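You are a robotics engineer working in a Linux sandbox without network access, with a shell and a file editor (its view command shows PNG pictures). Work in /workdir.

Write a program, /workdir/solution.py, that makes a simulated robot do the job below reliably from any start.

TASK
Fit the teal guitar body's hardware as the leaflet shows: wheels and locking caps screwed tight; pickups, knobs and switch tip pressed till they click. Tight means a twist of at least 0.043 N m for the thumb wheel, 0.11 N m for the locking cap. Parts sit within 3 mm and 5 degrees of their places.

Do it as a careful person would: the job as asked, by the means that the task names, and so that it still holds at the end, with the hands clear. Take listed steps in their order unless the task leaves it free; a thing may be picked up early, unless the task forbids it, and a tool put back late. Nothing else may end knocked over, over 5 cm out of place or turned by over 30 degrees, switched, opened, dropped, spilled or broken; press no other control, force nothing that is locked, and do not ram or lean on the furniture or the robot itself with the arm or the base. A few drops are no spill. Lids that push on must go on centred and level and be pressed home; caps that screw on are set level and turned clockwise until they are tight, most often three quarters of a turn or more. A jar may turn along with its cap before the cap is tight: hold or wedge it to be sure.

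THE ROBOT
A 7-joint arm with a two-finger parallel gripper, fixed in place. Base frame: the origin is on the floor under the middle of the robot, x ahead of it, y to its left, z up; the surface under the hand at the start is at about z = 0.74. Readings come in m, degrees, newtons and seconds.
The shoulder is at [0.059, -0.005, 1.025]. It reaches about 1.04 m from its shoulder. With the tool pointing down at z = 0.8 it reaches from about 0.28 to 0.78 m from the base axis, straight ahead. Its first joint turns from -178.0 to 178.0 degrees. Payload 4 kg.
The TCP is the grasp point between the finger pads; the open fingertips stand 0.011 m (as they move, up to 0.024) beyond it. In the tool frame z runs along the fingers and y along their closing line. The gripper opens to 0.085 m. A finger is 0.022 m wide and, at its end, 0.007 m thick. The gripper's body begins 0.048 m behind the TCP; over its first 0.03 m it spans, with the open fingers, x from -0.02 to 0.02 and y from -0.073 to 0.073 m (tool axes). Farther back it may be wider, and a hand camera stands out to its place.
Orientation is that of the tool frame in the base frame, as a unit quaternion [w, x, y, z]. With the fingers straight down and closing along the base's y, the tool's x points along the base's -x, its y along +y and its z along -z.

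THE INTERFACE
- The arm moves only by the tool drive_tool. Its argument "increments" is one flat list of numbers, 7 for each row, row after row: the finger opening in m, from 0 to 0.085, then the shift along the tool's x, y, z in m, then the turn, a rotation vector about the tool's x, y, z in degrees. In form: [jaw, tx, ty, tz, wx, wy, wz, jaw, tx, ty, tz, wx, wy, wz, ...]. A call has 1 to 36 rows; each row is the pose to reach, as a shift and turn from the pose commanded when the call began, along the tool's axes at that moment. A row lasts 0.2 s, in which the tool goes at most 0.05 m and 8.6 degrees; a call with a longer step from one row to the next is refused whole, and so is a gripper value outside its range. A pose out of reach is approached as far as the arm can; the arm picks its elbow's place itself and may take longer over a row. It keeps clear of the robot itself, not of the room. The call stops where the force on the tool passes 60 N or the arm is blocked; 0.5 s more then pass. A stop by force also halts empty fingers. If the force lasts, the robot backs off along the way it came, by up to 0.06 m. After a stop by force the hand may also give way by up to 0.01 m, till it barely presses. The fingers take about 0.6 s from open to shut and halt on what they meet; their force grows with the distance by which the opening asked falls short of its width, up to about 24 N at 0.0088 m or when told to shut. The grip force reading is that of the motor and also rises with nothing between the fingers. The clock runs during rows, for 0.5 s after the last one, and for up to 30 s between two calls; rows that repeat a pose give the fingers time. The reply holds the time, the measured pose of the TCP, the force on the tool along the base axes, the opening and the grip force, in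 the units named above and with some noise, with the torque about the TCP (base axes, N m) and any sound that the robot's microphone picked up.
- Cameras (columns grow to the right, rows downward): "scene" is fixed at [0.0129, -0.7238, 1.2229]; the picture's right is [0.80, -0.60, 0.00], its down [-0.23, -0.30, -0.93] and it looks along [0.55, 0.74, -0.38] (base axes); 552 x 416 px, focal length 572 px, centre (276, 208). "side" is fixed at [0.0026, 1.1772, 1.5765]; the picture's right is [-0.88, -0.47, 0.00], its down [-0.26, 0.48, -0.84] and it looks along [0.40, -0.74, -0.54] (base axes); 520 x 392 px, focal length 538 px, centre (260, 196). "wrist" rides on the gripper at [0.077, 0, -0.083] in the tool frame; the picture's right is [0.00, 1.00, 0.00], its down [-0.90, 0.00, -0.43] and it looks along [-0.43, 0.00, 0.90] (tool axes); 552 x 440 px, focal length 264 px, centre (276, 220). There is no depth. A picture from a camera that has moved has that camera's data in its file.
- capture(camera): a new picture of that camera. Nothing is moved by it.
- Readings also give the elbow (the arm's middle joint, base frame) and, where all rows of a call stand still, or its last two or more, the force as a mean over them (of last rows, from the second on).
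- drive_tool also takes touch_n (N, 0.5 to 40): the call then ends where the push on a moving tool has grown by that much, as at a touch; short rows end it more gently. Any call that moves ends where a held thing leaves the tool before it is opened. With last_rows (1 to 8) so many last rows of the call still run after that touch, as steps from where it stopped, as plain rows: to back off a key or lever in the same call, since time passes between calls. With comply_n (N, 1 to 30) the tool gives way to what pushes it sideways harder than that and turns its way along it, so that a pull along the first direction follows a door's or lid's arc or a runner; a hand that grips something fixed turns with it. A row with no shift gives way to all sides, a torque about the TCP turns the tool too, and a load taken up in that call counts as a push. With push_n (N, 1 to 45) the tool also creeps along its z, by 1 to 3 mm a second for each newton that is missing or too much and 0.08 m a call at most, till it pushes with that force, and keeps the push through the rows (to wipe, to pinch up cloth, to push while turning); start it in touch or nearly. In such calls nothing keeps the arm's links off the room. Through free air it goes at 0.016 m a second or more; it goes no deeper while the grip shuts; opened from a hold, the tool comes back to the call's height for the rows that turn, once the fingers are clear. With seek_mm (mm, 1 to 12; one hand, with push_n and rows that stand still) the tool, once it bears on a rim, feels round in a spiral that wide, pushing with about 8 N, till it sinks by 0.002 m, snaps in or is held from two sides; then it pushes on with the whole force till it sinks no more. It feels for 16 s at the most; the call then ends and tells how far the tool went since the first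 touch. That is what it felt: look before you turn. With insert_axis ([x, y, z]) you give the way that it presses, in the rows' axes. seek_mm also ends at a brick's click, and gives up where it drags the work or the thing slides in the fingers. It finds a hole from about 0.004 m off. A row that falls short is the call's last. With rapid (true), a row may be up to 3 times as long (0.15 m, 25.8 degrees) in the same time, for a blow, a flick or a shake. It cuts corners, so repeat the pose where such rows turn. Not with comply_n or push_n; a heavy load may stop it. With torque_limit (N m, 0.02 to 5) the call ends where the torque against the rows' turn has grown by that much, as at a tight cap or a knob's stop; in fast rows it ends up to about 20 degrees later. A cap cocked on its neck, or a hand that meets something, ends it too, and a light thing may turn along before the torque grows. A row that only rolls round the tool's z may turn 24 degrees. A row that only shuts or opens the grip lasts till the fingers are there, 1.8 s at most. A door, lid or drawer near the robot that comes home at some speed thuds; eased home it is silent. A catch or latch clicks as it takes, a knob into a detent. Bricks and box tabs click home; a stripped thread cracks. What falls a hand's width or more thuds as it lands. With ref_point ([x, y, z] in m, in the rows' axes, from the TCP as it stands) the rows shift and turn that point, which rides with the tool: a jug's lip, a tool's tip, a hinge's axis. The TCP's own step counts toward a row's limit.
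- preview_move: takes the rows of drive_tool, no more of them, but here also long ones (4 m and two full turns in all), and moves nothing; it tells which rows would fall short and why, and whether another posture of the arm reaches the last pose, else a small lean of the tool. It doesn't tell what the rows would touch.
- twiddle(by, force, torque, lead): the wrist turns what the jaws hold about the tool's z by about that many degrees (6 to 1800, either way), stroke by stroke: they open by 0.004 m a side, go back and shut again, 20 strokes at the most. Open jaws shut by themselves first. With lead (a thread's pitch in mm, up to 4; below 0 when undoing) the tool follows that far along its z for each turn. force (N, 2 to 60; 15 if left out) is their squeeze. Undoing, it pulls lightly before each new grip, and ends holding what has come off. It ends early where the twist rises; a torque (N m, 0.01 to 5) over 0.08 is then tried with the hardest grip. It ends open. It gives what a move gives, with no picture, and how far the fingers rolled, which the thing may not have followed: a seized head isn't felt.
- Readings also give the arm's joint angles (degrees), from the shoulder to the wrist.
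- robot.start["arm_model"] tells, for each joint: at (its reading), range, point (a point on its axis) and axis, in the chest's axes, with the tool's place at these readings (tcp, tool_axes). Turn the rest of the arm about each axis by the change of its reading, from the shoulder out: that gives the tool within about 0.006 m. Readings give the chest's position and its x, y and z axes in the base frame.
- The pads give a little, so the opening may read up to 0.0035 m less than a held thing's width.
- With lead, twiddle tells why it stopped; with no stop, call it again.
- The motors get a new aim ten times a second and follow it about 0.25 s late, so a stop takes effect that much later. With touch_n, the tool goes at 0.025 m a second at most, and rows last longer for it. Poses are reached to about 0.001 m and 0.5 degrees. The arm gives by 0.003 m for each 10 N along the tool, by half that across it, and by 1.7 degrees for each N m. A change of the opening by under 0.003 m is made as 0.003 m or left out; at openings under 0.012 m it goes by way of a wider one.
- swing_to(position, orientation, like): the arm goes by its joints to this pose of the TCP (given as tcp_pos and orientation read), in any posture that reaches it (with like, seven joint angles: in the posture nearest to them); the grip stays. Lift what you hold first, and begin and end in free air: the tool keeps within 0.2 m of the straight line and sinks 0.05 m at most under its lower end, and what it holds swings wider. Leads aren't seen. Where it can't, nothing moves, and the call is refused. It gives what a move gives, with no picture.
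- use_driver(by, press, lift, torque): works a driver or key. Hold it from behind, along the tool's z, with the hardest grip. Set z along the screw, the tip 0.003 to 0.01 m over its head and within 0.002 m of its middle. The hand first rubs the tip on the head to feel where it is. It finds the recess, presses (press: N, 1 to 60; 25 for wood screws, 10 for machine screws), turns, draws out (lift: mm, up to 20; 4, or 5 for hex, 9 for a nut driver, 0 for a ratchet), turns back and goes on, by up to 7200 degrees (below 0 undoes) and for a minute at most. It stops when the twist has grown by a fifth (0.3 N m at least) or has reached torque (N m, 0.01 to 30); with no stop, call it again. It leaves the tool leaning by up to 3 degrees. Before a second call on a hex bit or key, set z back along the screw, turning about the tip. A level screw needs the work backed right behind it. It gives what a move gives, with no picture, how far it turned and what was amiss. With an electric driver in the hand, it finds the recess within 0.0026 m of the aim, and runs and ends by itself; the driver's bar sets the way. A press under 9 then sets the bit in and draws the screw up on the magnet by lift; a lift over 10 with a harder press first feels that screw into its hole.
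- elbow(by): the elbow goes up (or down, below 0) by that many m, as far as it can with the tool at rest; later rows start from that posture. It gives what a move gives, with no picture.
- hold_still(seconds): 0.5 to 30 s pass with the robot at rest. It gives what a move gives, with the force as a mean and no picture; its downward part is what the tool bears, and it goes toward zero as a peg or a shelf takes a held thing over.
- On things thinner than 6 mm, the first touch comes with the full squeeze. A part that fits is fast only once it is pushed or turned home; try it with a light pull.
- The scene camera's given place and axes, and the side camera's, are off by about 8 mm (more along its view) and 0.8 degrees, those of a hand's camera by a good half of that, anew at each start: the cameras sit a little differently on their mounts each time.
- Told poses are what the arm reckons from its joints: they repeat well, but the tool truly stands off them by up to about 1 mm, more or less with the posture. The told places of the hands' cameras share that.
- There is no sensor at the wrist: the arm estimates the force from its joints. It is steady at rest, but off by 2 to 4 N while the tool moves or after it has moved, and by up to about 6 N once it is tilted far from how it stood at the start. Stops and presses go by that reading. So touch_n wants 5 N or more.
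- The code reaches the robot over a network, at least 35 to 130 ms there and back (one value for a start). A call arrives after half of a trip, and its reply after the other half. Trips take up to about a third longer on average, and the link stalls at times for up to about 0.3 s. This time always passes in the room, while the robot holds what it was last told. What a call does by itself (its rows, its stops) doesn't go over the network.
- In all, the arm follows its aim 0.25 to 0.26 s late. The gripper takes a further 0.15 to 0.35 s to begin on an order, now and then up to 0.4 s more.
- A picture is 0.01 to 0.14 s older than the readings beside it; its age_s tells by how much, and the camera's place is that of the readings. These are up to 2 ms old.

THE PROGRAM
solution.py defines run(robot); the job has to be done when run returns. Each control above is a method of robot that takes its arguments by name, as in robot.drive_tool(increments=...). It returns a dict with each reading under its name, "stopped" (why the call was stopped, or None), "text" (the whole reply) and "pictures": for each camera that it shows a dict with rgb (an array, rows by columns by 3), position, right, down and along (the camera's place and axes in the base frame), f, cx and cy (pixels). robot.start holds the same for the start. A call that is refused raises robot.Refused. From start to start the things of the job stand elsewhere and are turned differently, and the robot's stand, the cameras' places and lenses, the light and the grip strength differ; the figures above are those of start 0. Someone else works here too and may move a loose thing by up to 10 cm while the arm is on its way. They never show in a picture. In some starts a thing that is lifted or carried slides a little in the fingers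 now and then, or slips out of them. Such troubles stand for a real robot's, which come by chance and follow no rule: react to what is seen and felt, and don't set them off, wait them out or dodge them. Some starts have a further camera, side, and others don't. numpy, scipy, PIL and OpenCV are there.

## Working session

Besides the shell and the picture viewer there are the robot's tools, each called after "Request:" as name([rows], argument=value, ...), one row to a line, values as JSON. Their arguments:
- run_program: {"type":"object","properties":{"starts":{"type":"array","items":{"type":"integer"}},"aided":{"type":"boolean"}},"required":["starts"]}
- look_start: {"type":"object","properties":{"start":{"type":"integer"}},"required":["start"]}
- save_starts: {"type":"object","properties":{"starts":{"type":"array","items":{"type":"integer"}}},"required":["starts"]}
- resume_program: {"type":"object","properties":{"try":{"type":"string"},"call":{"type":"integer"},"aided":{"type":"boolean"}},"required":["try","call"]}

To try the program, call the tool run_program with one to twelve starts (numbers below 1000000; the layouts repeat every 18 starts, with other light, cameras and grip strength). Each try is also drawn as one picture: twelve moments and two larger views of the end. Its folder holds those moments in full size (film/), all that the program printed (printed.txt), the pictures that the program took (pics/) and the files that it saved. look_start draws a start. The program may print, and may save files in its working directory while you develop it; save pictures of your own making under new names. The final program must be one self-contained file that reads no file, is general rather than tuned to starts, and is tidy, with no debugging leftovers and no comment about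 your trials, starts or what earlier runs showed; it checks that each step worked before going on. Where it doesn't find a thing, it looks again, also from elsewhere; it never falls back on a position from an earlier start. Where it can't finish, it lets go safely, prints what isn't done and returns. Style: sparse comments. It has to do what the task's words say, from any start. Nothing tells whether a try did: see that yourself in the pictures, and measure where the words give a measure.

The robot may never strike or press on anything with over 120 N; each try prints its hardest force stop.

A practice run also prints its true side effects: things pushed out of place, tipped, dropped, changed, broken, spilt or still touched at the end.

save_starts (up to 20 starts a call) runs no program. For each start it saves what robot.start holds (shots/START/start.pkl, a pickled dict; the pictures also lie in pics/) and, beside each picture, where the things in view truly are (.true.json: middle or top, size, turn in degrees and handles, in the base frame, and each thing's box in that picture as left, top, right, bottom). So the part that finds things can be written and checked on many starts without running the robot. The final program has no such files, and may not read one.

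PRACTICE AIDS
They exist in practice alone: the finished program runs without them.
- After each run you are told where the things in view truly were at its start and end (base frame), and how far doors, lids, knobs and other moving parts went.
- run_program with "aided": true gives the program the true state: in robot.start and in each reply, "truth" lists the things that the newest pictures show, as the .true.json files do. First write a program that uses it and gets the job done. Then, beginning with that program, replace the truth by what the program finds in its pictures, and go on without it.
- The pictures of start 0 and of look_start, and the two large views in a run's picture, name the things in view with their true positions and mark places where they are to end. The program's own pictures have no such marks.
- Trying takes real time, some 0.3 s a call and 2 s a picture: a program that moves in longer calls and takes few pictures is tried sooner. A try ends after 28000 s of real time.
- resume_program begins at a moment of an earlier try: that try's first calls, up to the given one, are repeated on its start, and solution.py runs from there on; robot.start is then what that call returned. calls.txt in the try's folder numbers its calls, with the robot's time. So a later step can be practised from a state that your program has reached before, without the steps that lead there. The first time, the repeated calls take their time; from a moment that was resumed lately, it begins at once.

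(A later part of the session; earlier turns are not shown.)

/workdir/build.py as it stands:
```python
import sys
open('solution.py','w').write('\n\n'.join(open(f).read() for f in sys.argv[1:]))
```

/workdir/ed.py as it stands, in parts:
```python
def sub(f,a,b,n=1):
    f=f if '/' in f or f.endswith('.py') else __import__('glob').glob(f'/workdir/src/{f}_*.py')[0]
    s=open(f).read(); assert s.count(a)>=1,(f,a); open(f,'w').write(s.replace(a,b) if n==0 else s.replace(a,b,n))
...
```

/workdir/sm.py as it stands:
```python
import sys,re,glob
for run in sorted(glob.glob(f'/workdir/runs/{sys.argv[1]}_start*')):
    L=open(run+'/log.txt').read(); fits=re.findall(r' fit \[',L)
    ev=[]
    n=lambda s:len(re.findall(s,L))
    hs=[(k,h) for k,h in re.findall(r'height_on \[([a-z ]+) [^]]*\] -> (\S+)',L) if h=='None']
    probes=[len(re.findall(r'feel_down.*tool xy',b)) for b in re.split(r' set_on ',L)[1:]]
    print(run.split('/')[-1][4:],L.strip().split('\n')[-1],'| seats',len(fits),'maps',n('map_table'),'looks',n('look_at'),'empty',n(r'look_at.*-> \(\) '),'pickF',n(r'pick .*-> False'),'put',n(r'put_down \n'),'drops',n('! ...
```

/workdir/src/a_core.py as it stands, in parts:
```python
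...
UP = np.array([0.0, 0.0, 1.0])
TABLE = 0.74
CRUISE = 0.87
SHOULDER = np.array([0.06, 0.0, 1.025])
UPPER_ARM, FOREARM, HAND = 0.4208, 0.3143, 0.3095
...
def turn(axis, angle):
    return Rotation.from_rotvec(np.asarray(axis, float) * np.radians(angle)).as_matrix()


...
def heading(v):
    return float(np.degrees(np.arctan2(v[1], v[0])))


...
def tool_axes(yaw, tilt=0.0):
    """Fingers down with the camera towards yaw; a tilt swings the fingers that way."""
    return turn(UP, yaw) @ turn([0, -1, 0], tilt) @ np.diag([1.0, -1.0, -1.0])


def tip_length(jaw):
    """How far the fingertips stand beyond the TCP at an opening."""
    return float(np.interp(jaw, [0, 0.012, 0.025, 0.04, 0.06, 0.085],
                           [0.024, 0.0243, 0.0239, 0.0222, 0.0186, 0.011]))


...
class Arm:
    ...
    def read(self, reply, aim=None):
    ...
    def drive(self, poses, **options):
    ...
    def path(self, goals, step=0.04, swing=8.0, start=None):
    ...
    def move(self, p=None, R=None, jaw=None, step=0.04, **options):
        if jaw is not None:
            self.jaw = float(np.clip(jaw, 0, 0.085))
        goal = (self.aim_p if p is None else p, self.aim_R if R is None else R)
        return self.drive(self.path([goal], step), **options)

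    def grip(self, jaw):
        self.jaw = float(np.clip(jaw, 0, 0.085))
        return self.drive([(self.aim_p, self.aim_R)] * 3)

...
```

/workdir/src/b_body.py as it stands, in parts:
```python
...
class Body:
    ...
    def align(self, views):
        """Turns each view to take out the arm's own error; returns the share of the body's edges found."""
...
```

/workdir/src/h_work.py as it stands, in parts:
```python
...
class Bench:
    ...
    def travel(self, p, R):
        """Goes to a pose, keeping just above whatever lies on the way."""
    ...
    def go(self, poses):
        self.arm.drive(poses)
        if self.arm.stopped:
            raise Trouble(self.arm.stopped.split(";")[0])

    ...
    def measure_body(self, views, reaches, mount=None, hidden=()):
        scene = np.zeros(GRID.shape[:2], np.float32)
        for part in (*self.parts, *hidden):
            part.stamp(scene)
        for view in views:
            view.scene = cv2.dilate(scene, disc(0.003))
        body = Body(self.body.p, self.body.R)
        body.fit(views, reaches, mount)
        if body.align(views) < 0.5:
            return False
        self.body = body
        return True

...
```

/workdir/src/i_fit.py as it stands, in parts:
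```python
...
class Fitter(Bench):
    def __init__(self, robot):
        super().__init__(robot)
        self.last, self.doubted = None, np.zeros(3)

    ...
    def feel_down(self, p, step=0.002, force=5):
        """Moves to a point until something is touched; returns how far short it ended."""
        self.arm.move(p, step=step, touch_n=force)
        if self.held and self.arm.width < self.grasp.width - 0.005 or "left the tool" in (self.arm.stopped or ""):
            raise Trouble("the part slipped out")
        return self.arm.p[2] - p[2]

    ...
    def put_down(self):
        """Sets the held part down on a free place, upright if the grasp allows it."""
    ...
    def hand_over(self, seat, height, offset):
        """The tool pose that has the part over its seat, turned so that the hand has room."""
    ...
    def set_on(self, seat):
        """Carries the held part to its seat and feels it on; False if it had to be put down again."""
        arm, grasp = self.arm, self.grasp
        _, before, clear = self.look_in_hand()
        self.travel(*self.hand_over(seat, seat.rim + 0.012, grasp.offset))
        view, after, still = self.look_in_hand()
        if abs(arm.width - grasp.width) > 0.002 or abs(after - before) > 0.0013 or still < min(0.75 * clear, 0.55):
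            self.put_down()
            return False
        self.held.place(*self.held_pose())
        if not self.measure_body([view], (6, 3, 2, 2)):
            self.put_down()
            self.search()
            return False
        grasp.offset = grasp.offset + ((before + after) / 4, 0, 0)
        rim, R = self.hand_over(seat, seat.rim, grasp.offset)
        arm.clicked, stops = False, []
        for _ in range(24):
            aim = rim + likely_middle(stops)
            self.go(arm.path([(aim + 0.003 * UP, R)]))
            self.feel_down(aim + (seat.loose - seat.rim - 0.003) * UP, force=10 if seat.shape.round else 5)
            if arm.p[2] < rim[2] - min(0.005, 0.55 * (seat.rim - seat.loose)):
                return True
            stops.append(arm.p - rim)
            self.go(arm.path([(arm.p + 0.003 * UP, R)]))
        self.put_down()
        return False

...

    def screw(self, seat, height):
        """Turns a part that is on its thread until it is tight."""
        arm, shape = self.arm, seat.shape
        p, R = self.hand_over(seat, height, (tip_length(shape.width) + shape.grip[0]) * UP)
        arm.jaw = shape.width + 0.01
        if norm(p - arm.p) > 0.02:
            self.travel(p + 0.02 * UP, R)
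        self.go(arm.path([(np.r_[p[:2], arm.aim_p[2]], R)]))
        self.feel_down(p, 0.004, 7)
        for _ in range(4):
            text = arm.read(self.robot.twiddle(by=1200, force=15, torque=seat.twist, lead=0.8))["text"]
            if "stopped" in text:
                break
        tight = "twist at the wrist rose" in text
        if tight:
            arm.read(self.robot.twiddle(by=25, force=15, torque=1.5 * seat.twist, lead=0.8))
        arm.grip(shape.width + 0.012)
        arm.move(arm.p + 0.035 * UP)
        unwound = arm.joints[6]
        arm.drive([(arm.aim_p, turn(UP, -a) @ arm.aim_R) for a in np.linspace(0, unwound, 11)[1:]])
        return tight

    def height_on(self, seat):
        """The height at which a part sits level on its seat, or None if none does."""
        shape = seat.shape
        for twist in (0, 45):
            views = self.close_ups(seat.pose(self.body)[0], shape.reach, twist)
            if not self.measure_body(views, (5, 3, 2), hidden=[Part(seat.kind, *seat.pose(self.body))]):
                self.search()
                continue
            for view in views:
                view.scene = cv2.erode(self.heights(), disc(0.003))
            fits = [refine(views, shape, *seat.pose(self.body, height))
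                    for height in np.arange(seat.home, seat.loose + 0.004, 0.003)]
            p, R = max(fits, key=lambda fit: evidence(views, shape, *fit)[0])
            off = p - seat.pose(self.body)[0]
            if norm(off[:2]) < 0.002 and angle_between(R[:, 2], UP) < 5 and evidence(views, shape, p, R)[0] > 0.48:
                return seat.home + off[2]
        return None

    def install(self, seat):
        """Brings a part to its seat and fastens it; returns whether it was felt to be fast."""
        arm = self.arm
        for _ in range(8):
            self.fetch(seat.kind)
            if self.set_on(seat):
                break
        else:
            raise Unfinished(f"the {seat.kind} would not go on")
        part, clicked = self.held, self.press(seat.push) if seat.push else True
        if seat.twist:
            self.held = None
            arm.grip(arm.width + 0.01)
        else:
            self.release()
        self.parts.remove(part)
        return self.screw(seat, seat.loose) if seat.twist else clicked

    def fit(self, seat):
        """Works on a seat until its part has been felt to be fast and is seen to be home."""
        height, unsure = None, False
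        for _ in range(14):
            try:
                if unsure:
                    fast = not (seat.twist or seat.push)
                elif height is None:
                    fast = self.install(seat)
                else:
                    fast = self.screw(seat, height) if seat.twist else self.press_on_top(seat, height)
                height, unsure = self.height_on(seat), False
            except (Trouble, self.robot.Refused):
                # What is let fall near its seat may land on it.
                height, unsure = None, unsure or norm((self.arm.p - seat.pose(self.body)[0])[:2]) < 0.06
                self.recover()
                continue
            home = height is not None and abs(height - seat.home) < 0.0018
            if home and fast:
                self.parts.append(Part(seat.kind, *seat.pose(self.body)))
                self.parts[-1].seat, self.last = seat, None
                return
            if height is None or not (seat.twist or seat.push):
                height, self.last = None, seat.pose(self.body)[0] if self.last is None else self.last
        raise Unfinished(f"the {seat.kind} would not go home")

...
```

View /workdir/v/b.png

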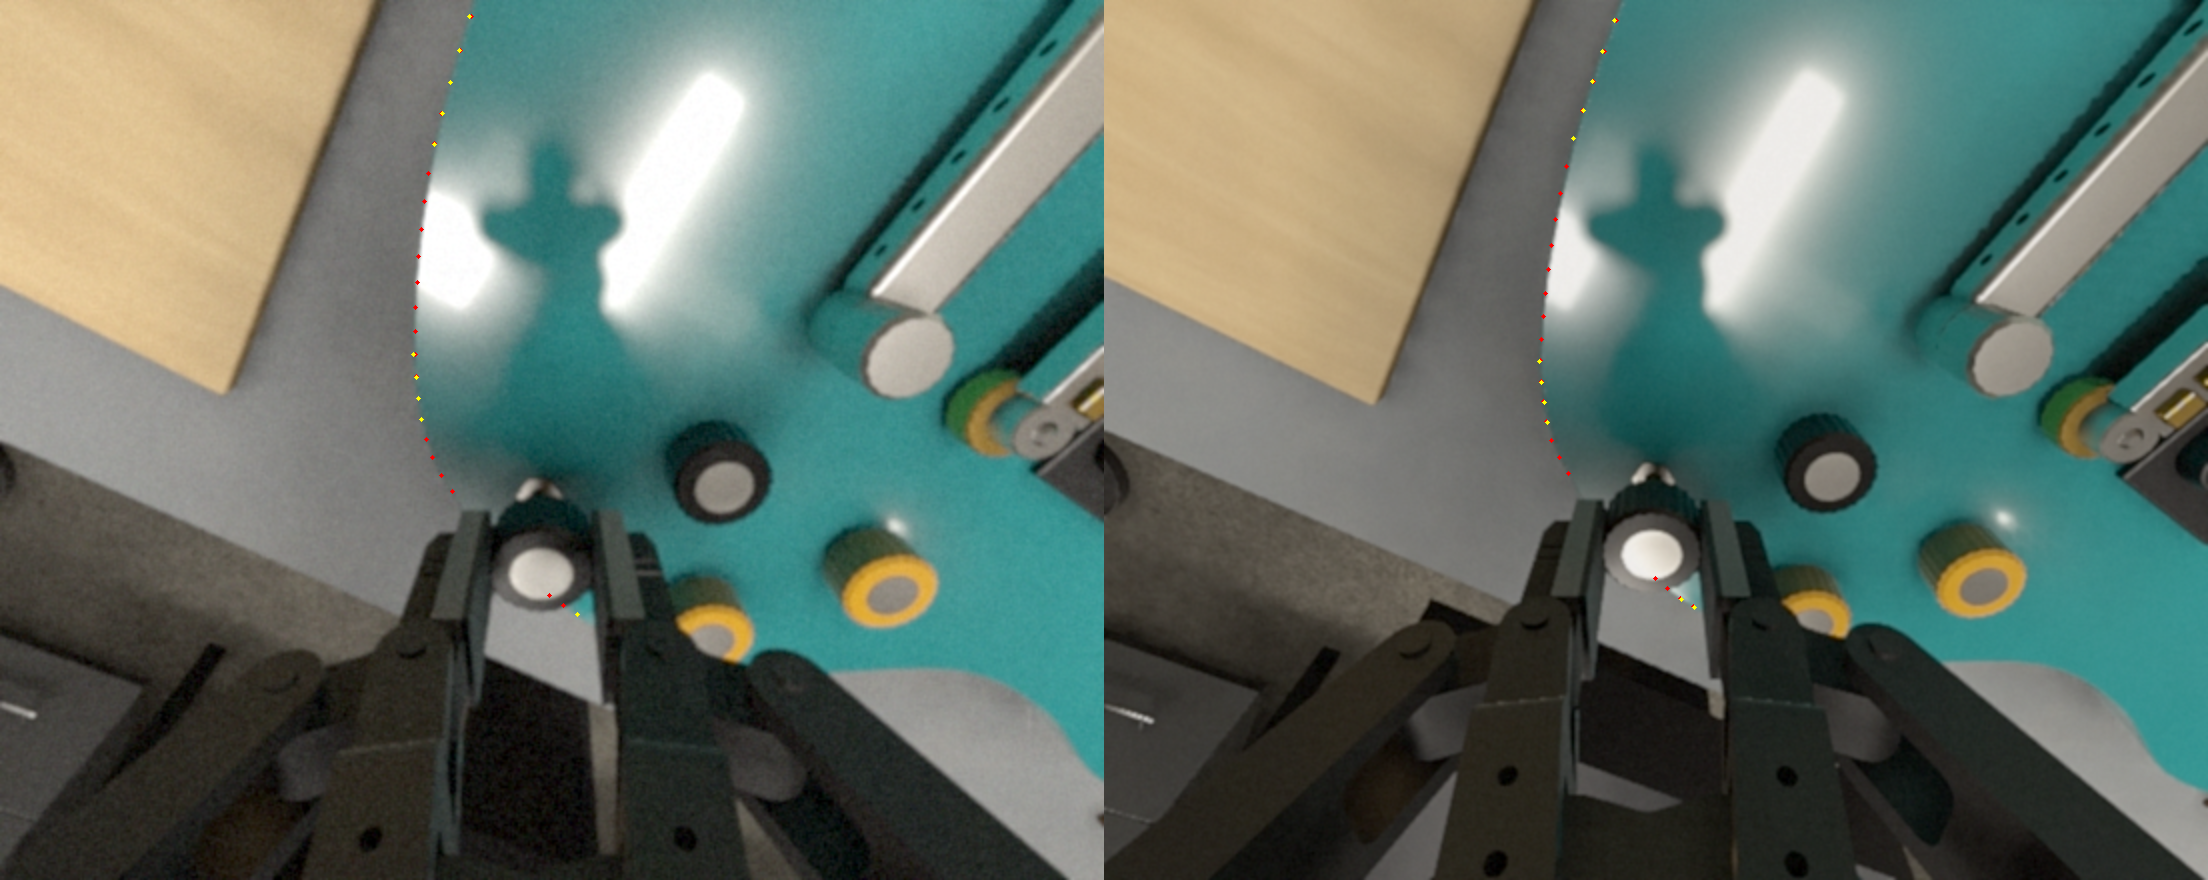

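```bash
cd /workdir && cat ed.py && cp -r src src_028 && cat > e5.py <<'E'
from ed import *
sub('h','''        if body.align(views) < 0.5:
            return False''','''        if body.align(views) < (0.5 if len(views) > 1 else 0.3):
            return False''')
sub('i','''        self.last, self.doubted = None, np.zeros(3)''','''        self.last, self.doubted, self.rechecked = None, np.zeros(3), None''')
sub('i','''        if not self.measure_body([view], (6, 3, 2, 2)):
            self.put_down()''','''        if not self.measure_body([view], (6, 3, 2, 2)) and self.rechecked is not seat:
            self.rechecked = seat
            self.put_down()''')
s=open('src/i_fit.py').read()
a=s.index('    def screw(self'); b=s.index('    def height_on(self')
s=s[:a]+'''    def screw(self, seat):
        """Turns a part that is on its thread; it is tight once the twist rises again from a fresh grip."""
        arm, shape = self.arm, seat.shape
        p, R = self.hand_over(seat, seat.home + 0.0007, (tip_length(shape.width) + shape.grip[0]) * UP)
        arm.jaw = shape.width + 0.01
        if norm(p - arm.p) > 0.02:
            self.travel(p + 0.02 * UP, R)
        self.go(arm.path([(np.r_[p[:2], arm.aim_p[2]], R)]))
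        arm.read(arm.reply)
        self.feel_down(p, 0.004, 7)
        level = np.r_[p[:2], max(p[2], arm.p[2])]

        def twist(by, torque):
            # The hand wanders from stroke to stroke, and must not come to rub on anything.
            arm.move(level, tool_axes(heading(arm.R[:, 0])))
            arm.read(self.robot.twiddle(by=by, force=15, torque=torque, lead=0.8))
            return arm.stopped or ""

        for _ in range(10):
            stop = twist(360, seat.twist)
            if "rose" in stop:
                twist(25, 1.5 * seat.twist)
                stop = twist(90, seat.twist)
            if stop:
                break
        arm.grip(shape.width + 0.012)
        arm.move(arm.p + 0.035 * UP)
        unwound = arm.joints[6]
        arm.drive([(arm.aim_p, turn(UP, -a) @ arm.aim_R) for a in np.linspace(0, unwound, 11)[1:]])
        return "rose" in stop

'''+s[b:]
s=s.replace("self.screw(seat, seat.loose) if","self.screw(seat) if").replace("self.screw(seat, height) if","self.screw(seat) if")
open('src/i_fit.py','w').write(s)
sub('a','CRUISE = 0.87\n','')
E
python3 e5.py; grep -n "CRUISE" src/*.py; grep -n "screw" src/*.py; grep -n "twiddle" -A3 runs/028_start316/calls.txt | head -5; grep -rn "stopped" t_mech.py | head
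```

```text
def sub(f,a,b,n=1):
    f=f if '/' in f or f.endswith('.py') else __import__('glob').glob(f'/workdir/src/{f}_*.py')[0]
    s=open(f).read(); assert s.count(a)>=1,(f,a); open(f,'w').write(s.replace(a,b) if n==0 else s.replace(a,b,n))
def cut(f,a,b,new):
    f=f if '/' in f or f.endswith('.py') else __import__('glob').glob(f'/workdir/src/{f}_*.py')[0]
    s=open(f).read(); i=s.index(a); j=s.index(b,i) if b else len(s); open(f,'w').write(s[:i]+new+s[j:])
src/i_fit.py:237:    def screw(self, seat):
src/i_fit.py:302:        return self.screw(seat) if seat.twist else clicked
src/i_fit.py:314:                    fast = self.screw(seat) if seat.twist else self.press_on_top(seat, height)
296:296 529.6 s twiddle
297:297 555.3 s twiddle
298:298 566.7 s twiddle
299-299 567.9 s drive_tool
300-300 568.7 s drive_tool
```

```bash
cd /workdir && sed -i 's/seat.home + 0.0007, (tip_length/seat.home + 0.0015, (tip_length/' src/i_fit.py && python3 build.py src/*.py t_dev.py && python3 -c "import ast;ast.parse(open('solution.py').read())"
```

```text
(no output)
```

Request:
run_program(starts=[316,311,324,325,326,327])

```text
start 316: the program ran to its end; ended at 2243 s after 1180 calls; force stops 0; side effects: none; picture: runs/029_start316/film.png
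truly, at the start (base frame, m): guitar body middle [0.593, -0.07, 0.773], turned -90.0 degrees; saddle bridge middle [0.492, 0.244, 0.755], turned 81.0 degrees; stop tailpiece middle [0.512, -0.359, 0.755], turned -67.0 degrees; thumb wheel middle [0.78, 0.069, 0.744], turned -116.0 degrees; locking cap middle [0.589, -0.331, 0.756], turned 150.0 degrees; thumb wheel middle [0.618, 0.263, 0.753], turned -141.0 degrees; locking cap middle [0.726, -0.384, 0.756], turned 88.0 degrees; guitar pickup middle [0.658, -0.341, 0.764], turned -90.0 degrees; guitar pickup middle [0.611, 0.416, 0.755], turned -126.0 degrees; volume knob middle [0.585, -0.459, 0.752], turned 175.0 degrees; volume knob middle [0.52, -0.526, 0.747], turned 112.0 degrees; tone knob middle [0.492, 0.367, 0.747], turned -175.0 degrees; tone knob middle [0.539, 0.337, 0.747], turned 163.0 degrees; switch tip middle [0.589, -0.384, 0.755], turned -154.0 degrees; brown hardware board middle [0.593, -0.375, 0.744], turned -90.0 degrees
truly, at the end (base frame, m): guitar body middle [0.593, -0.07, 0.773], turned -90.0 degrees; saddle bridge middle [0.595, -0.021, 0.799], turned 90.0 degrees; stop tailpiece middle [0.595, 0.028, 0.792], turned -90.0 degrees; thumb wheel middle [0.632, -0.02, 0.788], turned -117.0 degrees; locking cap middle [0.636, 0.028, 0.805], turned 152.0 degrees; thumb wheel middle [0.558, -0.02, 0.788], turned -167.0 degrees; locking cap middle [0.554, 0.028, 0.805], turned 106.0 degrees; guitar pickup middle [0.595, -0.16, 0.78], turned -90.0 degrees; guitar pickup middle [0.595, -0.068, 0.78], turned -90.0 degrees; volume knob middle [0.465, 0.002, 0.791], turned -120.0 degrees; volume knob middle [0.505, -0.03, 0.791], turned 165.0 degrees; tone knob middle [0.508, 0.032, 0.791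], turned 137.0 degrees; tone knob middle [0.474, 0.066, 0.791], turned 118.0 degrees; switch tip middle [0.679, -0.222, 0.799], turned -153.0 degrees; brown hardware board middle [0.593, -0.375, 0.744], turned -90.0 degrees

start 311: the program ran to its end; ended at 1678 s after 861 calls; force stops 0; side effects: none; picture: runs/029_start311/film.png
truly, at the start (base frame, m): guitar body middle [0.462, 0.032, 0.773], turned -93.0 degrees; saddle bridge middle [0.508, 0.298, 0.755], turned -127.0 degrees; stop tailpiece middle [0.362, -0.252, 0.755], turned -172.0 degrees; thumb wheel middle [0.625, 0.279, 0.744], turned 26.0 degrees; locking cap middle [0.483, -0.315, 0.756], turned -90.0 degrees; thumb wheel middle [0.48, 0.373, 0.753], turned -90.0 degrees; locking cap middle [0.65, -0.232, 0.747], turned -122.0 degrees; guitar pickup middle [0.508, -0.241, 0.764], turned -90.0 degrees; guitar pickup middle [0.442, 0.497, 0.755], turned 178.0 degrees; volume knob middle [0.389, -0.403, 0.747], turned -38.0 degrees; volume knob middle [0.626, -0.329, 0.747], turned 178.0 degrees; tone knob middle [0.406, 0.396, 0.756], turned -142.0 degrees; tone knob middle [0.326, 0.413, 0.752], turned 3.0 degrees; switch tip middle [0.491, -0.287, 0.755], turned -5.0 degrees; beige hardware board middle [0.444, 0.333, 0.744], turned -90.0 degrees
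truly, at the end (base frame, m): guitar body middle [0.463, 0.031, 0.773], turned -93.0 degrees; saddle bridge middle [0.468, 0.081, 0.799], turned -93.0 degrees; stop tailpiece middle [0.471, 0.129, 0.792], turned -93.0 degrees; thumb wheel middle [0.43, 0.083, 0.788], turned 14.0 degrees; locking cap middle [0.429, 0.132, 0.805], turned -56.0 degrees; thumb wheel middle [0.504, 0.079, 0.788], turned -120.0 degrees; locking cap middle [0.511, 0.127, 0.805], turned -93.0 degrees; guitar pickup middle [0.46, -0.058, 0.78], turned -93.0 degrees; guitar pickup middle [0.465, 0.033, 0.78], turned 87.0 degrees; volume knob middle [0.339, 0.11, 0.791], turned 27.0 degrees; volume knob middle [0.377, 0.076, 0.791], turned -121.0 degrees; tone knob middle [0.383, 0.138, 0.791], turned -173.0 degrees; tone knob middle [0.351, 0.174, 0.791], turned 5.0 degrees; switch tip middle [0.54, -0.125, 0.799], turned -142.0 degrees; brown hardware board middle [0.443, -0.275, 0.744], turned -90.0 degrees; green mini plug middle [0.544, -0.382, 0.754], turned -90.0 degrees

start 324: the program ran to its end; ended at 1822 s after 911 calls; force stops 0; side effects: none; picture: runs/029_start324/film.png
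truly, at the start (base frame, m): guitar body middle [0.621, 0.142, 0.773], turned -89.0 degrees; saddle bridge middle [0.788, 0.522, 0.746], turned -160.0 degrees; stop tailpiece middle [0.497, -0.104, 0.755], turned 76.0 degrees; thumb wheel middle [0.497, 0.472, 0.753], turned -49.0 degrees; locking cap middle [0.64, -0.203, 0.756], turned -89.0 degrees; thumb wheel middle [0.575, 0.444, 0.753], turned -68.0 degrees; locking cap middle [0.428, -0.234, 0.747], turned -97.0 degrees; guitar pickup middle [0.663, -0.129, 0.764], turned -89.0 degrees; guitar pickup middle [0.44, 0.394, 0.761], turned 90.0 degrees; volume knob middle [0.538, -0.351, 0.747], turned -132.0 degrees; volume knob middle [0.477, -0.284, 0.747], turned 62.0 degrees; tone knob middle [0.57, 0.484, 0.756], turned -170.0 degrees; tone knob middle [0.491, 0.521, 0.753], turned -97.0 degrees; switch tip middle [0.59, -0.204, 0.757], turned -89.0 degrees; brown hardware board middle [0.599, -0.164, 0.744], turned -89.0 degrees; green mini plug middle [0.694, -0.282, 0.754], turned -90.0 degrees
truly, at the end (base frame, m): guitar body middle [0.621, 0.143, 0.773], turned -89.0 degrees; saddle bridge middle [0.623, 0.194, 0.799], turned 90.0 degrees; stop tailpiece middle [0.622, 0.241, 0.792], turned 90.0 degrees; thumb wheel middle [0.659, 0.194, 0.788], turned -73.0 degrees; locking cap middle [0.663, 0.242, 0.805], turned -69.0 degrees; thumb wheel middle [0.585, 0.193, 0.788], turned -101.0 degrees; locking cap middle [0.581, 0.241, 0.805], turned -60.0 degrees; guitar pickup middle [0.624, 0.053, 0.78], turned -89.0 degrees; guitar pickup middle [0.623, 0.145, 0.78], turned 91.0 degrees; volume knob middle [0.532, 0.182, 0.791], turned -73.0 degrees; volume knob middle [0.492, 0.214, 0.791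], turned 130.0 degrees; tone knob middle [0.534, 0.244, 0.791], turned 172.0 degrees; tone knob middle [0.5, 0.278, 0.791], turned -143.0 degrees; switch tip middle [0.709, -0.008, 0.799], turned -61.0 degrees; brown hardware board middle [0.599, -0.164, 0.744], turned -89.0 degrees; green mini plug middle [0.694, -0.282, 0.754], turned -90.0 degrees

start 325: the program ran to its end; ended at 1696 s after 812 calls; force stops 0; side effects: none; picture: runs/029_start325/film.png
truly, at the start (base frame, m): guitar body middle [0.523, -0.02, 0.773], turned -90.0 degrees; saddle bridge middle [0.495, 0.432, 0.746], turned 118.0 degrees; stop tailpiece middle [0.423, -0.291, 0.755], turned -90.0 degrees; thumb wheel middle [0.583, 0.443, 0.744], turned 164.0 degrees; locking cap middle [0.533, -0.365, 0.756], turned -90.0 degrees; thumb wheel middle [0.498, 0.336, 0.753], turned -109.0 degrees; locking cap middle [0.401, -0.413, 0.749], turned -7.0 degrees; guitar pickup middle [0.615, -0.347, 0.764], turned -115.0 degrees; guitar pickup middle [0.657, 0.254, 0.76], turned 88.0 degrees; volume knob middle [0.429, -0.357, 0.756], turned 171.0 degrees; volume knob middle [0.691, -0.265, 0.747], turned -51.0 degrees; tone knob middle [0.456, 0.335, 0.756], turned -90.0 degrees; tone knob middle [0.412, 0.404, 0.747], turned 172.0 degrees; switch tip middle [0.483, -0.365, 0.757], turned -90.0 degrees; beige hardware board middle [0.493, 0.295, 0.744], turned -90.0 degrees
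truly, at the end (base frame, m): guitar body middle [0.522, -0.02, 0.773], turned -90.0 degrees; saddle bridge middle [0.525, 0.03, 0.799], turned 90.0 degrees; stop tailpiece middle [0.523, 0.078, 0.792], turned -90.0 degrees; thumb wheel middle [0.561, 0.03, 0.788], turned 137.0 degrees; locking cap middle [0.565, 0.078, 0.805], turned -70.0 degrees; thumb wheel middle [0.487, 0.03, 0.788], turned -142.0 degrees; locking cap middle [0.483, 0.078, 0.805], turned -169.0 degrees; guitar pickup middle [0.525, -0.11, 0.78], turned -90.0 degrees; guitar pickup middle [0.524, -0.018, 0.78], turned 90.0 degrees; volume knob middle [0.434, 0.02, 0.791], turned -150.0 degrees; volume knob middle [0.394, 0.051, 0.791], turned -2.0 degrees; tone knob middle [0.403, 0.115, 0.791], turned -114.0 degrees; tone knob middle [0.437, 0.082, 0.791], turned 130.0 degrees; switch tip middle [0.609, -0.172, 0.799], turned -72.0 degrees; brown hardware board middle [0.493, -0.325, 0.744], turned -90.0 degrees

start 326: the program ran to its end; ended at 2128 s after 1141 calls; force stops 0; side effects: none; picture: runs/029_start326/film.png
truly, at the start (base frame, m): guitar body middle [0.643, 0.13, 0.773], turned -90.0 degrees; saddle bridge middle [0.484, 0.422, 0.746], turned -20.0 degrees; stop tailpiece middle [0.588, -0.12, 0.755], turned -73.0 degrees; thumb wheel middle [0.539, 0.363, 0.744], turned -160.0 degrees; locking cap middle [0.683, -0.215, 0.756], turned -90.0 degrees; thumb wheel middle [0.644, 0.484, 0.753], turned -173.0 degrees; locking cap middle [0.687, -0.254, 0.747], turned -55.0 degrees; guitar pickup middle [0.514, -0.344, 0.755], turned -32.0 degrees; guitar pickup middle [0.849, 0.409, 0.755], turned 59.0 degrees; volume knob middle [0.64,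 -0.337, 0.747], turned 24.0 degrees; volume knob middle [0.587, -0.272, 0.747], turned 89.0 degrees; tone knob middle [0.555, 0.525, 0.752], turned -5.0 degrees; tone knob middle [0.533, 0.485, 0.756], turned -90.0 degrees; switch tip middle [0.651, -0.225, 0.755], turned 155.0 degrees; beige hardware board middle [0.643, 0.445, 0.744], turned -90.0 degrees
truly, at the end (base frame, m): guitar body middle [0.643, 0.13, 0.773], turned -90.0 degrees; saddle bridge middle [0.645, 0.181, 0.799], turned -90.0 degrees; stop tailpiece middle [0.645, 0.229, 0.792], turned -90.0 degrees; thumb wheel middle [0.608, 0.18, 0.788], turned 141.0 degrees; locking cap middle [0.686, 0.228, 0.805], turned -81.0 degrees; thumb wheel middle [0.682, 0.18, 0.788], turned 156.0 degrees; locking cap middle [0.604, 0.228, 0.805], turned 25.0 degrees; guitar pickup middle [0.645, 0.04, 0.78], turned 90.0 degrees; guitar pickup middle [0.645, 0.132, 0.78], turned 90.0 degrees; volume knob middle [0.515, 0.202, 0.791], turned 84.0 degrees; volume knob middle [0.555, 0.17, 0.791], turned -174.0 degrees; tone knob middle [0.524, 0.266, 0.791], turned -41.0 degrees; tone knob middle [0.558, 0.232, 0.791], turned -107.0 degrees; switch tip middle [0.729, -0.022, 0.799], turned 133.0 degrees; brown hardware board middle [0.643, -0.175, 0.744], turned -90.0 degrees

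start 327: the program ran to its end; ended at 1646 s after 808 calls; force stops 0; side effects: none; picture: runs/029_start327/film.png
truly, at the start (base frame, m): guitar body middle [0.512, 0.083, 0.773], turned -93.0 degrees; saddle bridge middle [0.438, 0.364, 0.755], turned -89.0 degrees; stop tailpiece middle [0.423, -0.191, 0.755], turned -90.0 degrees; thumb wheel middle [0.684, 0.368, 0.744], turned -117.0 degrees; locking cap middle [0.461, -0.268, 0.756], turned 71.0 degrees; thumb wheel middle [0.479, 0.407, 0.753], turned -128.0 degrees; locking cap middle [0.6, -0.237, 0.756], turned -176.0 degrees; guitar pickup middle [0.407, -0.341, 0.755], turned 85.0 degrees; guitar pickup middle [0.547, 0.534, 0.755], turned 24.0 degrees; volume knob middle [0.314, -0.137, 0.747], turned -24.0 degrees; volume knob middle [0.689, -0.271, 0.747], turned 155.0 degrees; tone knob middle [0.448, 0.503, 0.747], turned 89.0 degrees; tone knob middle [0.397, 0.437, 0.756], turned -89.0 degrees; switch tip middle [0.515, -0.188, 0.755], turned -44.0 degrees; brown hardware board middle [0.493, -0.225, 0.744], turned -90.0 degrees; green mini plug middle [0.594, -0.332, 0.754], turned -90.0 degrees
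truly, at the end (base frame, m): guitar body middle [0.512, 0.083, 0.773], turned -93.0 degrees; saddle bridge middle [0.517, 0.132, 0.799], turned -93.0 degrees; stop tailpiece middle [0.52, 0.18, 0.792], turned -93.0 degrees; thumb wheel middle [0.48, 0.134, 0.788], turned -117.0 degrees; locking cap middle [0.478, 0.182, 0.805], turned 111.0 degrees; thumb wheel middle [0.554, 0.131, 0.788], turned -157.0 degrees; locking cap middle [0.56, 0.178, 0.805], turned -144.0 degrees; guitar pickup middle [0.51, -0.007, 0.78], turned 87.0 degrees; guitar pickup middle [0.514, 0.084, 0.78], turned 87.0 degrees; volume knob middle [0.388, 0.161, 0.791], turned 33.0 degrees; volume knob middle [0.426, 0.127, 0.791], turned -158.0 degrees; tone knob middle [0.4, 0.224, 0.791], turned 47.0 degrees; tone knob middle [0.432, 0.189, 0.791], turned -119.0 degrees; switch tip middle [0.591, -0.073, 0.799], turned -154.0 degrees; brown hardware board middle [0.493, -0.225, 0.744], turned -90.0 degrees; green mini plug middle [0.594, -0.332, 0.754], turned -90.0 degrees
```

```bash
cd /workdir; python3 sm.py 029; for s in 316 311 324 325 326 327; do echo == $s; grep -h "twiddle\|screw" runs/029_start$s/log.txt | sed -e 's/.*screw/\nscrew/' -e "s/.*twiddle  \[[-0-9.]*, [-0-9.]*, \([0-9.]*\)\].*rolled: \([0-9]*\).0'/\1:\2/" -e "s/, 'stopped: the twist.*/R/" -e 's/\]$//' | tr '\n' ' ' | sed 's/ screw/\nscrew/g'; echo; done; grep -h "height_on \[\(thumb\|locking\)" runs/029*/log.txt | sed 's/.*height_on//'
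```

```text
start311 END 861 220 1678.3 1457 | seats 13 maps 2 looks 18 empty 2 pickF 1 put 3 drops 0 recover 0 ontop 0 hNone [] probes 4 | 
start316 END 1180 309 2242.6 1996 | seats 13 maps 3 looks 33 empty 13 pickF 0 put 6 drops 1 recover 1 ontop 0 hNone [] probes 3 | 
start324 END 911 234 1821.5 1670 | seats 13 maps 2 looks 22 empty 6 pickF 0 put 3 drops 0 recover 0 ontop 0 hNone [] probes 3 | 
start325 END 812 193 1695.8 1585 | seats 13 maps 1 looks 16 empty 0 pickF 0 put 3 drops 0 recover 0 ontop 0 hNone [] probes 4 | 
start326 END 1141 279 2127.7 1984 | seats 13 maps 2 looks 28 empty 6 pickF 1 put 9 drops 1 recover 1 ontop 0 hNone [] probes 6 | 
start327 END 808 196 1646.0 1488 | seats 13 maps 1 looks 18 empty 1 pickF 0 put 4 drops 0 recover 0 ontop 0 hNone [] probes 4 | 
== 316

screw [thumb wheel -48,37 0.8106:360 0.8122:360 0.8108:323R 0.8118:2R 0.8117:2R 
screw [thumb wheel -48,-37 0.8102:360 0.8102:360 0.8094:324R 0.8114:2R 0.8114:2R 
screw [locking cap -96,41 0.8256:360 0.8249:360 0.8247:360 0.8277:2R 0.827:2R 0.827:0R 
screw [locking cap -96,-41 0.8253:360 0.8262:360 0.8263:360 0.8267:11R 0.8268:2R 0.8269:0R 
== 311

screw [thumb wheel -48,37 0.8104:360 0.8103:360 0.8114:323R 0.8117:2R 0.8116:2R 
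screw [thumb wheel -48,-37 0.811:360 0.8115:360 0.8105:324R 0.8117:2R 0.8119:2R 
screw [locking cap -96,41 0.8258:360 0.8265:360 0.8271:360 0.8277:2R 0.8278:1R 0.8278:0R 
screw [locking cap -96,-41 0.8262:360 0.8269:360 0.8264:360 0.8276:2R 0.8277:1R 0.8279:1R 
== 324

screw [thumb wheel -48,37 0.812:360 0.811:360 0.8113:322R 0.8126:2R 0.8117:1R 
screw [thumb wheel -48,-37 0.81:360 0.8115:360 0.8112:324R 0.8115:2R 0.8116:1R 
screw [locking cap -96,41 0.8269:360 0.8266:360 0.8261:360 0.8275:17R 0.827:1R 0.827:1R 
screw [locking cap -96,-41 0.8252:360 0.8264:360 0.8261:360 0.8266:11R 0.827:1R 0.8267:0R 
== 325

screw [thumb wheel -48,37 0.8111:360 0.8098:360 0.8112:324R 0.8116:2R 0.8115:2R 
screw [thumb wheel -48,-37 0.8118:360 0.8111:360 0.8125:323R 0.8124:2R 0.8125:2R 
screw [locking cap -96,41 0.8266:360 0.8263:360 0.8263:360 0.8268:2R 0.8271:1R 0.8276:0R 
screw [locking cap -96,-41 0.8265:360 0.8265:360 0.8267:360 0.8285:2R 0.8277:1R 0.8279:0R 
== 326

screw [thumb wheel -48,37 0.8115:360 0.8107:360 0.8104:312R 0.8121:2R 0.8112:2R 
screw [thumb wheel -48,-37 0.8119:360 0.8106:360 0.8107:324R 0.8117:1R 0.8113:2R 
screw [locking cap -96,41 0.8259:360 0.8258:360 0.8265:350R 0.8267:2R 0.8269:0R 
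screw [locking cap -96,-41 0.8275:360 0.8261:360 0.8253:360 0.8265:11R 0.8267:1R 0.8267:0R 
== 327

screw [thumb wheel -48,37 0.8096:360 0.8106:360 0.8113:325R 0.8117:2R 0.8107:2R 
screw [thumb wheel -48,-37 0.8106:360 0.8118:360 0.8095:323R 0.8117:2R 0.8119:2R 
screw [locking cap -96,41 0.8267:360 0.8262:360 0.8264:360 0.8275:2R 0.8275:25 0.8278:1R 
screw [locking cap -96,-41 0.8256:360 0.8261:360 0.8273:360 0.8268:1R 0.8267:25 0.8267:2R 
 [thumb wheel -48,37] -> 0.0025 (0.9268 [-0.2, -0.2, 0.2] 0.8292)
 [thumb wheel -48,-37] -> 0.0026 (0.8806 [-0.0, -0.1, 0.3] 0.9295)
 [locking cap -96,41] -> 0.0161 (0.8204 [-0.2, -0.1, -0.1] 0.7595)
 [locking cap -96,-41] -> 0.0161 (0.8127 [0.1, -0.1, -0.1] 0.2653)
 [thumb wheel -48,37] -> 0.0027 (0.9161 [-0.4, -0.1, 0.4] 0.3278)
 [thumb wheel -48,-37] -> 0.0029 (0.9262 [-0.0, -0.2, 0.6] 0.5260)
 [locking cap -96,41] -> 0.0166 (0.8238 [-0.5, -0.1, 0.4] 0.5830)
 [locking cap -96,-41] -> 0.0164 (0.8572 [-0.2, -0.3, 0.2] 0.2201)
 [thumb wheel -48,37] -> 0.0028 (0.8941 [-0.2, 0.1, 0.5] 0.2929)
 [thumb wheel -48,-37] -> 0.0028 (0.8911 [0.0, 0.1, 0.5] 0.4761)
 [locking cap -96,41] -> 0.0164 (0.8695 [-0.2, 0.0, 0.2] 0.8695)
 [locking cap -96,-41] -> 0.0163 (0.8323 [0.1, -0.0, 0.1] 0.8786)
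 [thumb wheel -48,37] -> 0.0024 (0.8825 [-0.4, -0.1, 0.1] 1.0938)
 [thumb wheel -48,-37] -> 0.0027 (0.9014 [0.0, -0.0, 0.4] 0.7845)
 [locking cap -96,41] -> 0.0161 (0.8133 [-0.2, -0.1, -0.1] 0.6609)
 [locking cap -96,-41] -> 0.0163 (0.8438 [0.3, 0.1, 0.1] 0.2950)
 [thumb wheel -48,37] -> 0.0029 (0.8643 [-0.0, -0.1, 0.6] 0.0908)
 [thumb wheel -48,-37] -> 0.0030 (0.8655 [0.1, -0.2, 0.7] 0.5883)
 [locking cap -96,41] -> 0.0166 (0.7684 [-0.3, -0.2, 0.4] 1.0251)
 [locking cap -96,-41] -> 0.0165 (0.8125 [0.2, -0.1, 0.3] 0.3503)
 [thumb wheel -48,37] -> 0.0027 (0.9367 [-0.1, -0.1, 0.4] 1.0757)
 [thumb wheel -48,-37] -> 0.0028 (0.9357 [0.1, -0.1, 0.5] 0.4969)
 [locking cap -96,41] -> 0.0162 (0.8665 [-0.1, -0.1, 0.0] 1.1609)
 [locking cap -96,-41] -> 0.0161 (0.8618 [0.0, -0.0, -0.1] 0.0766)
```

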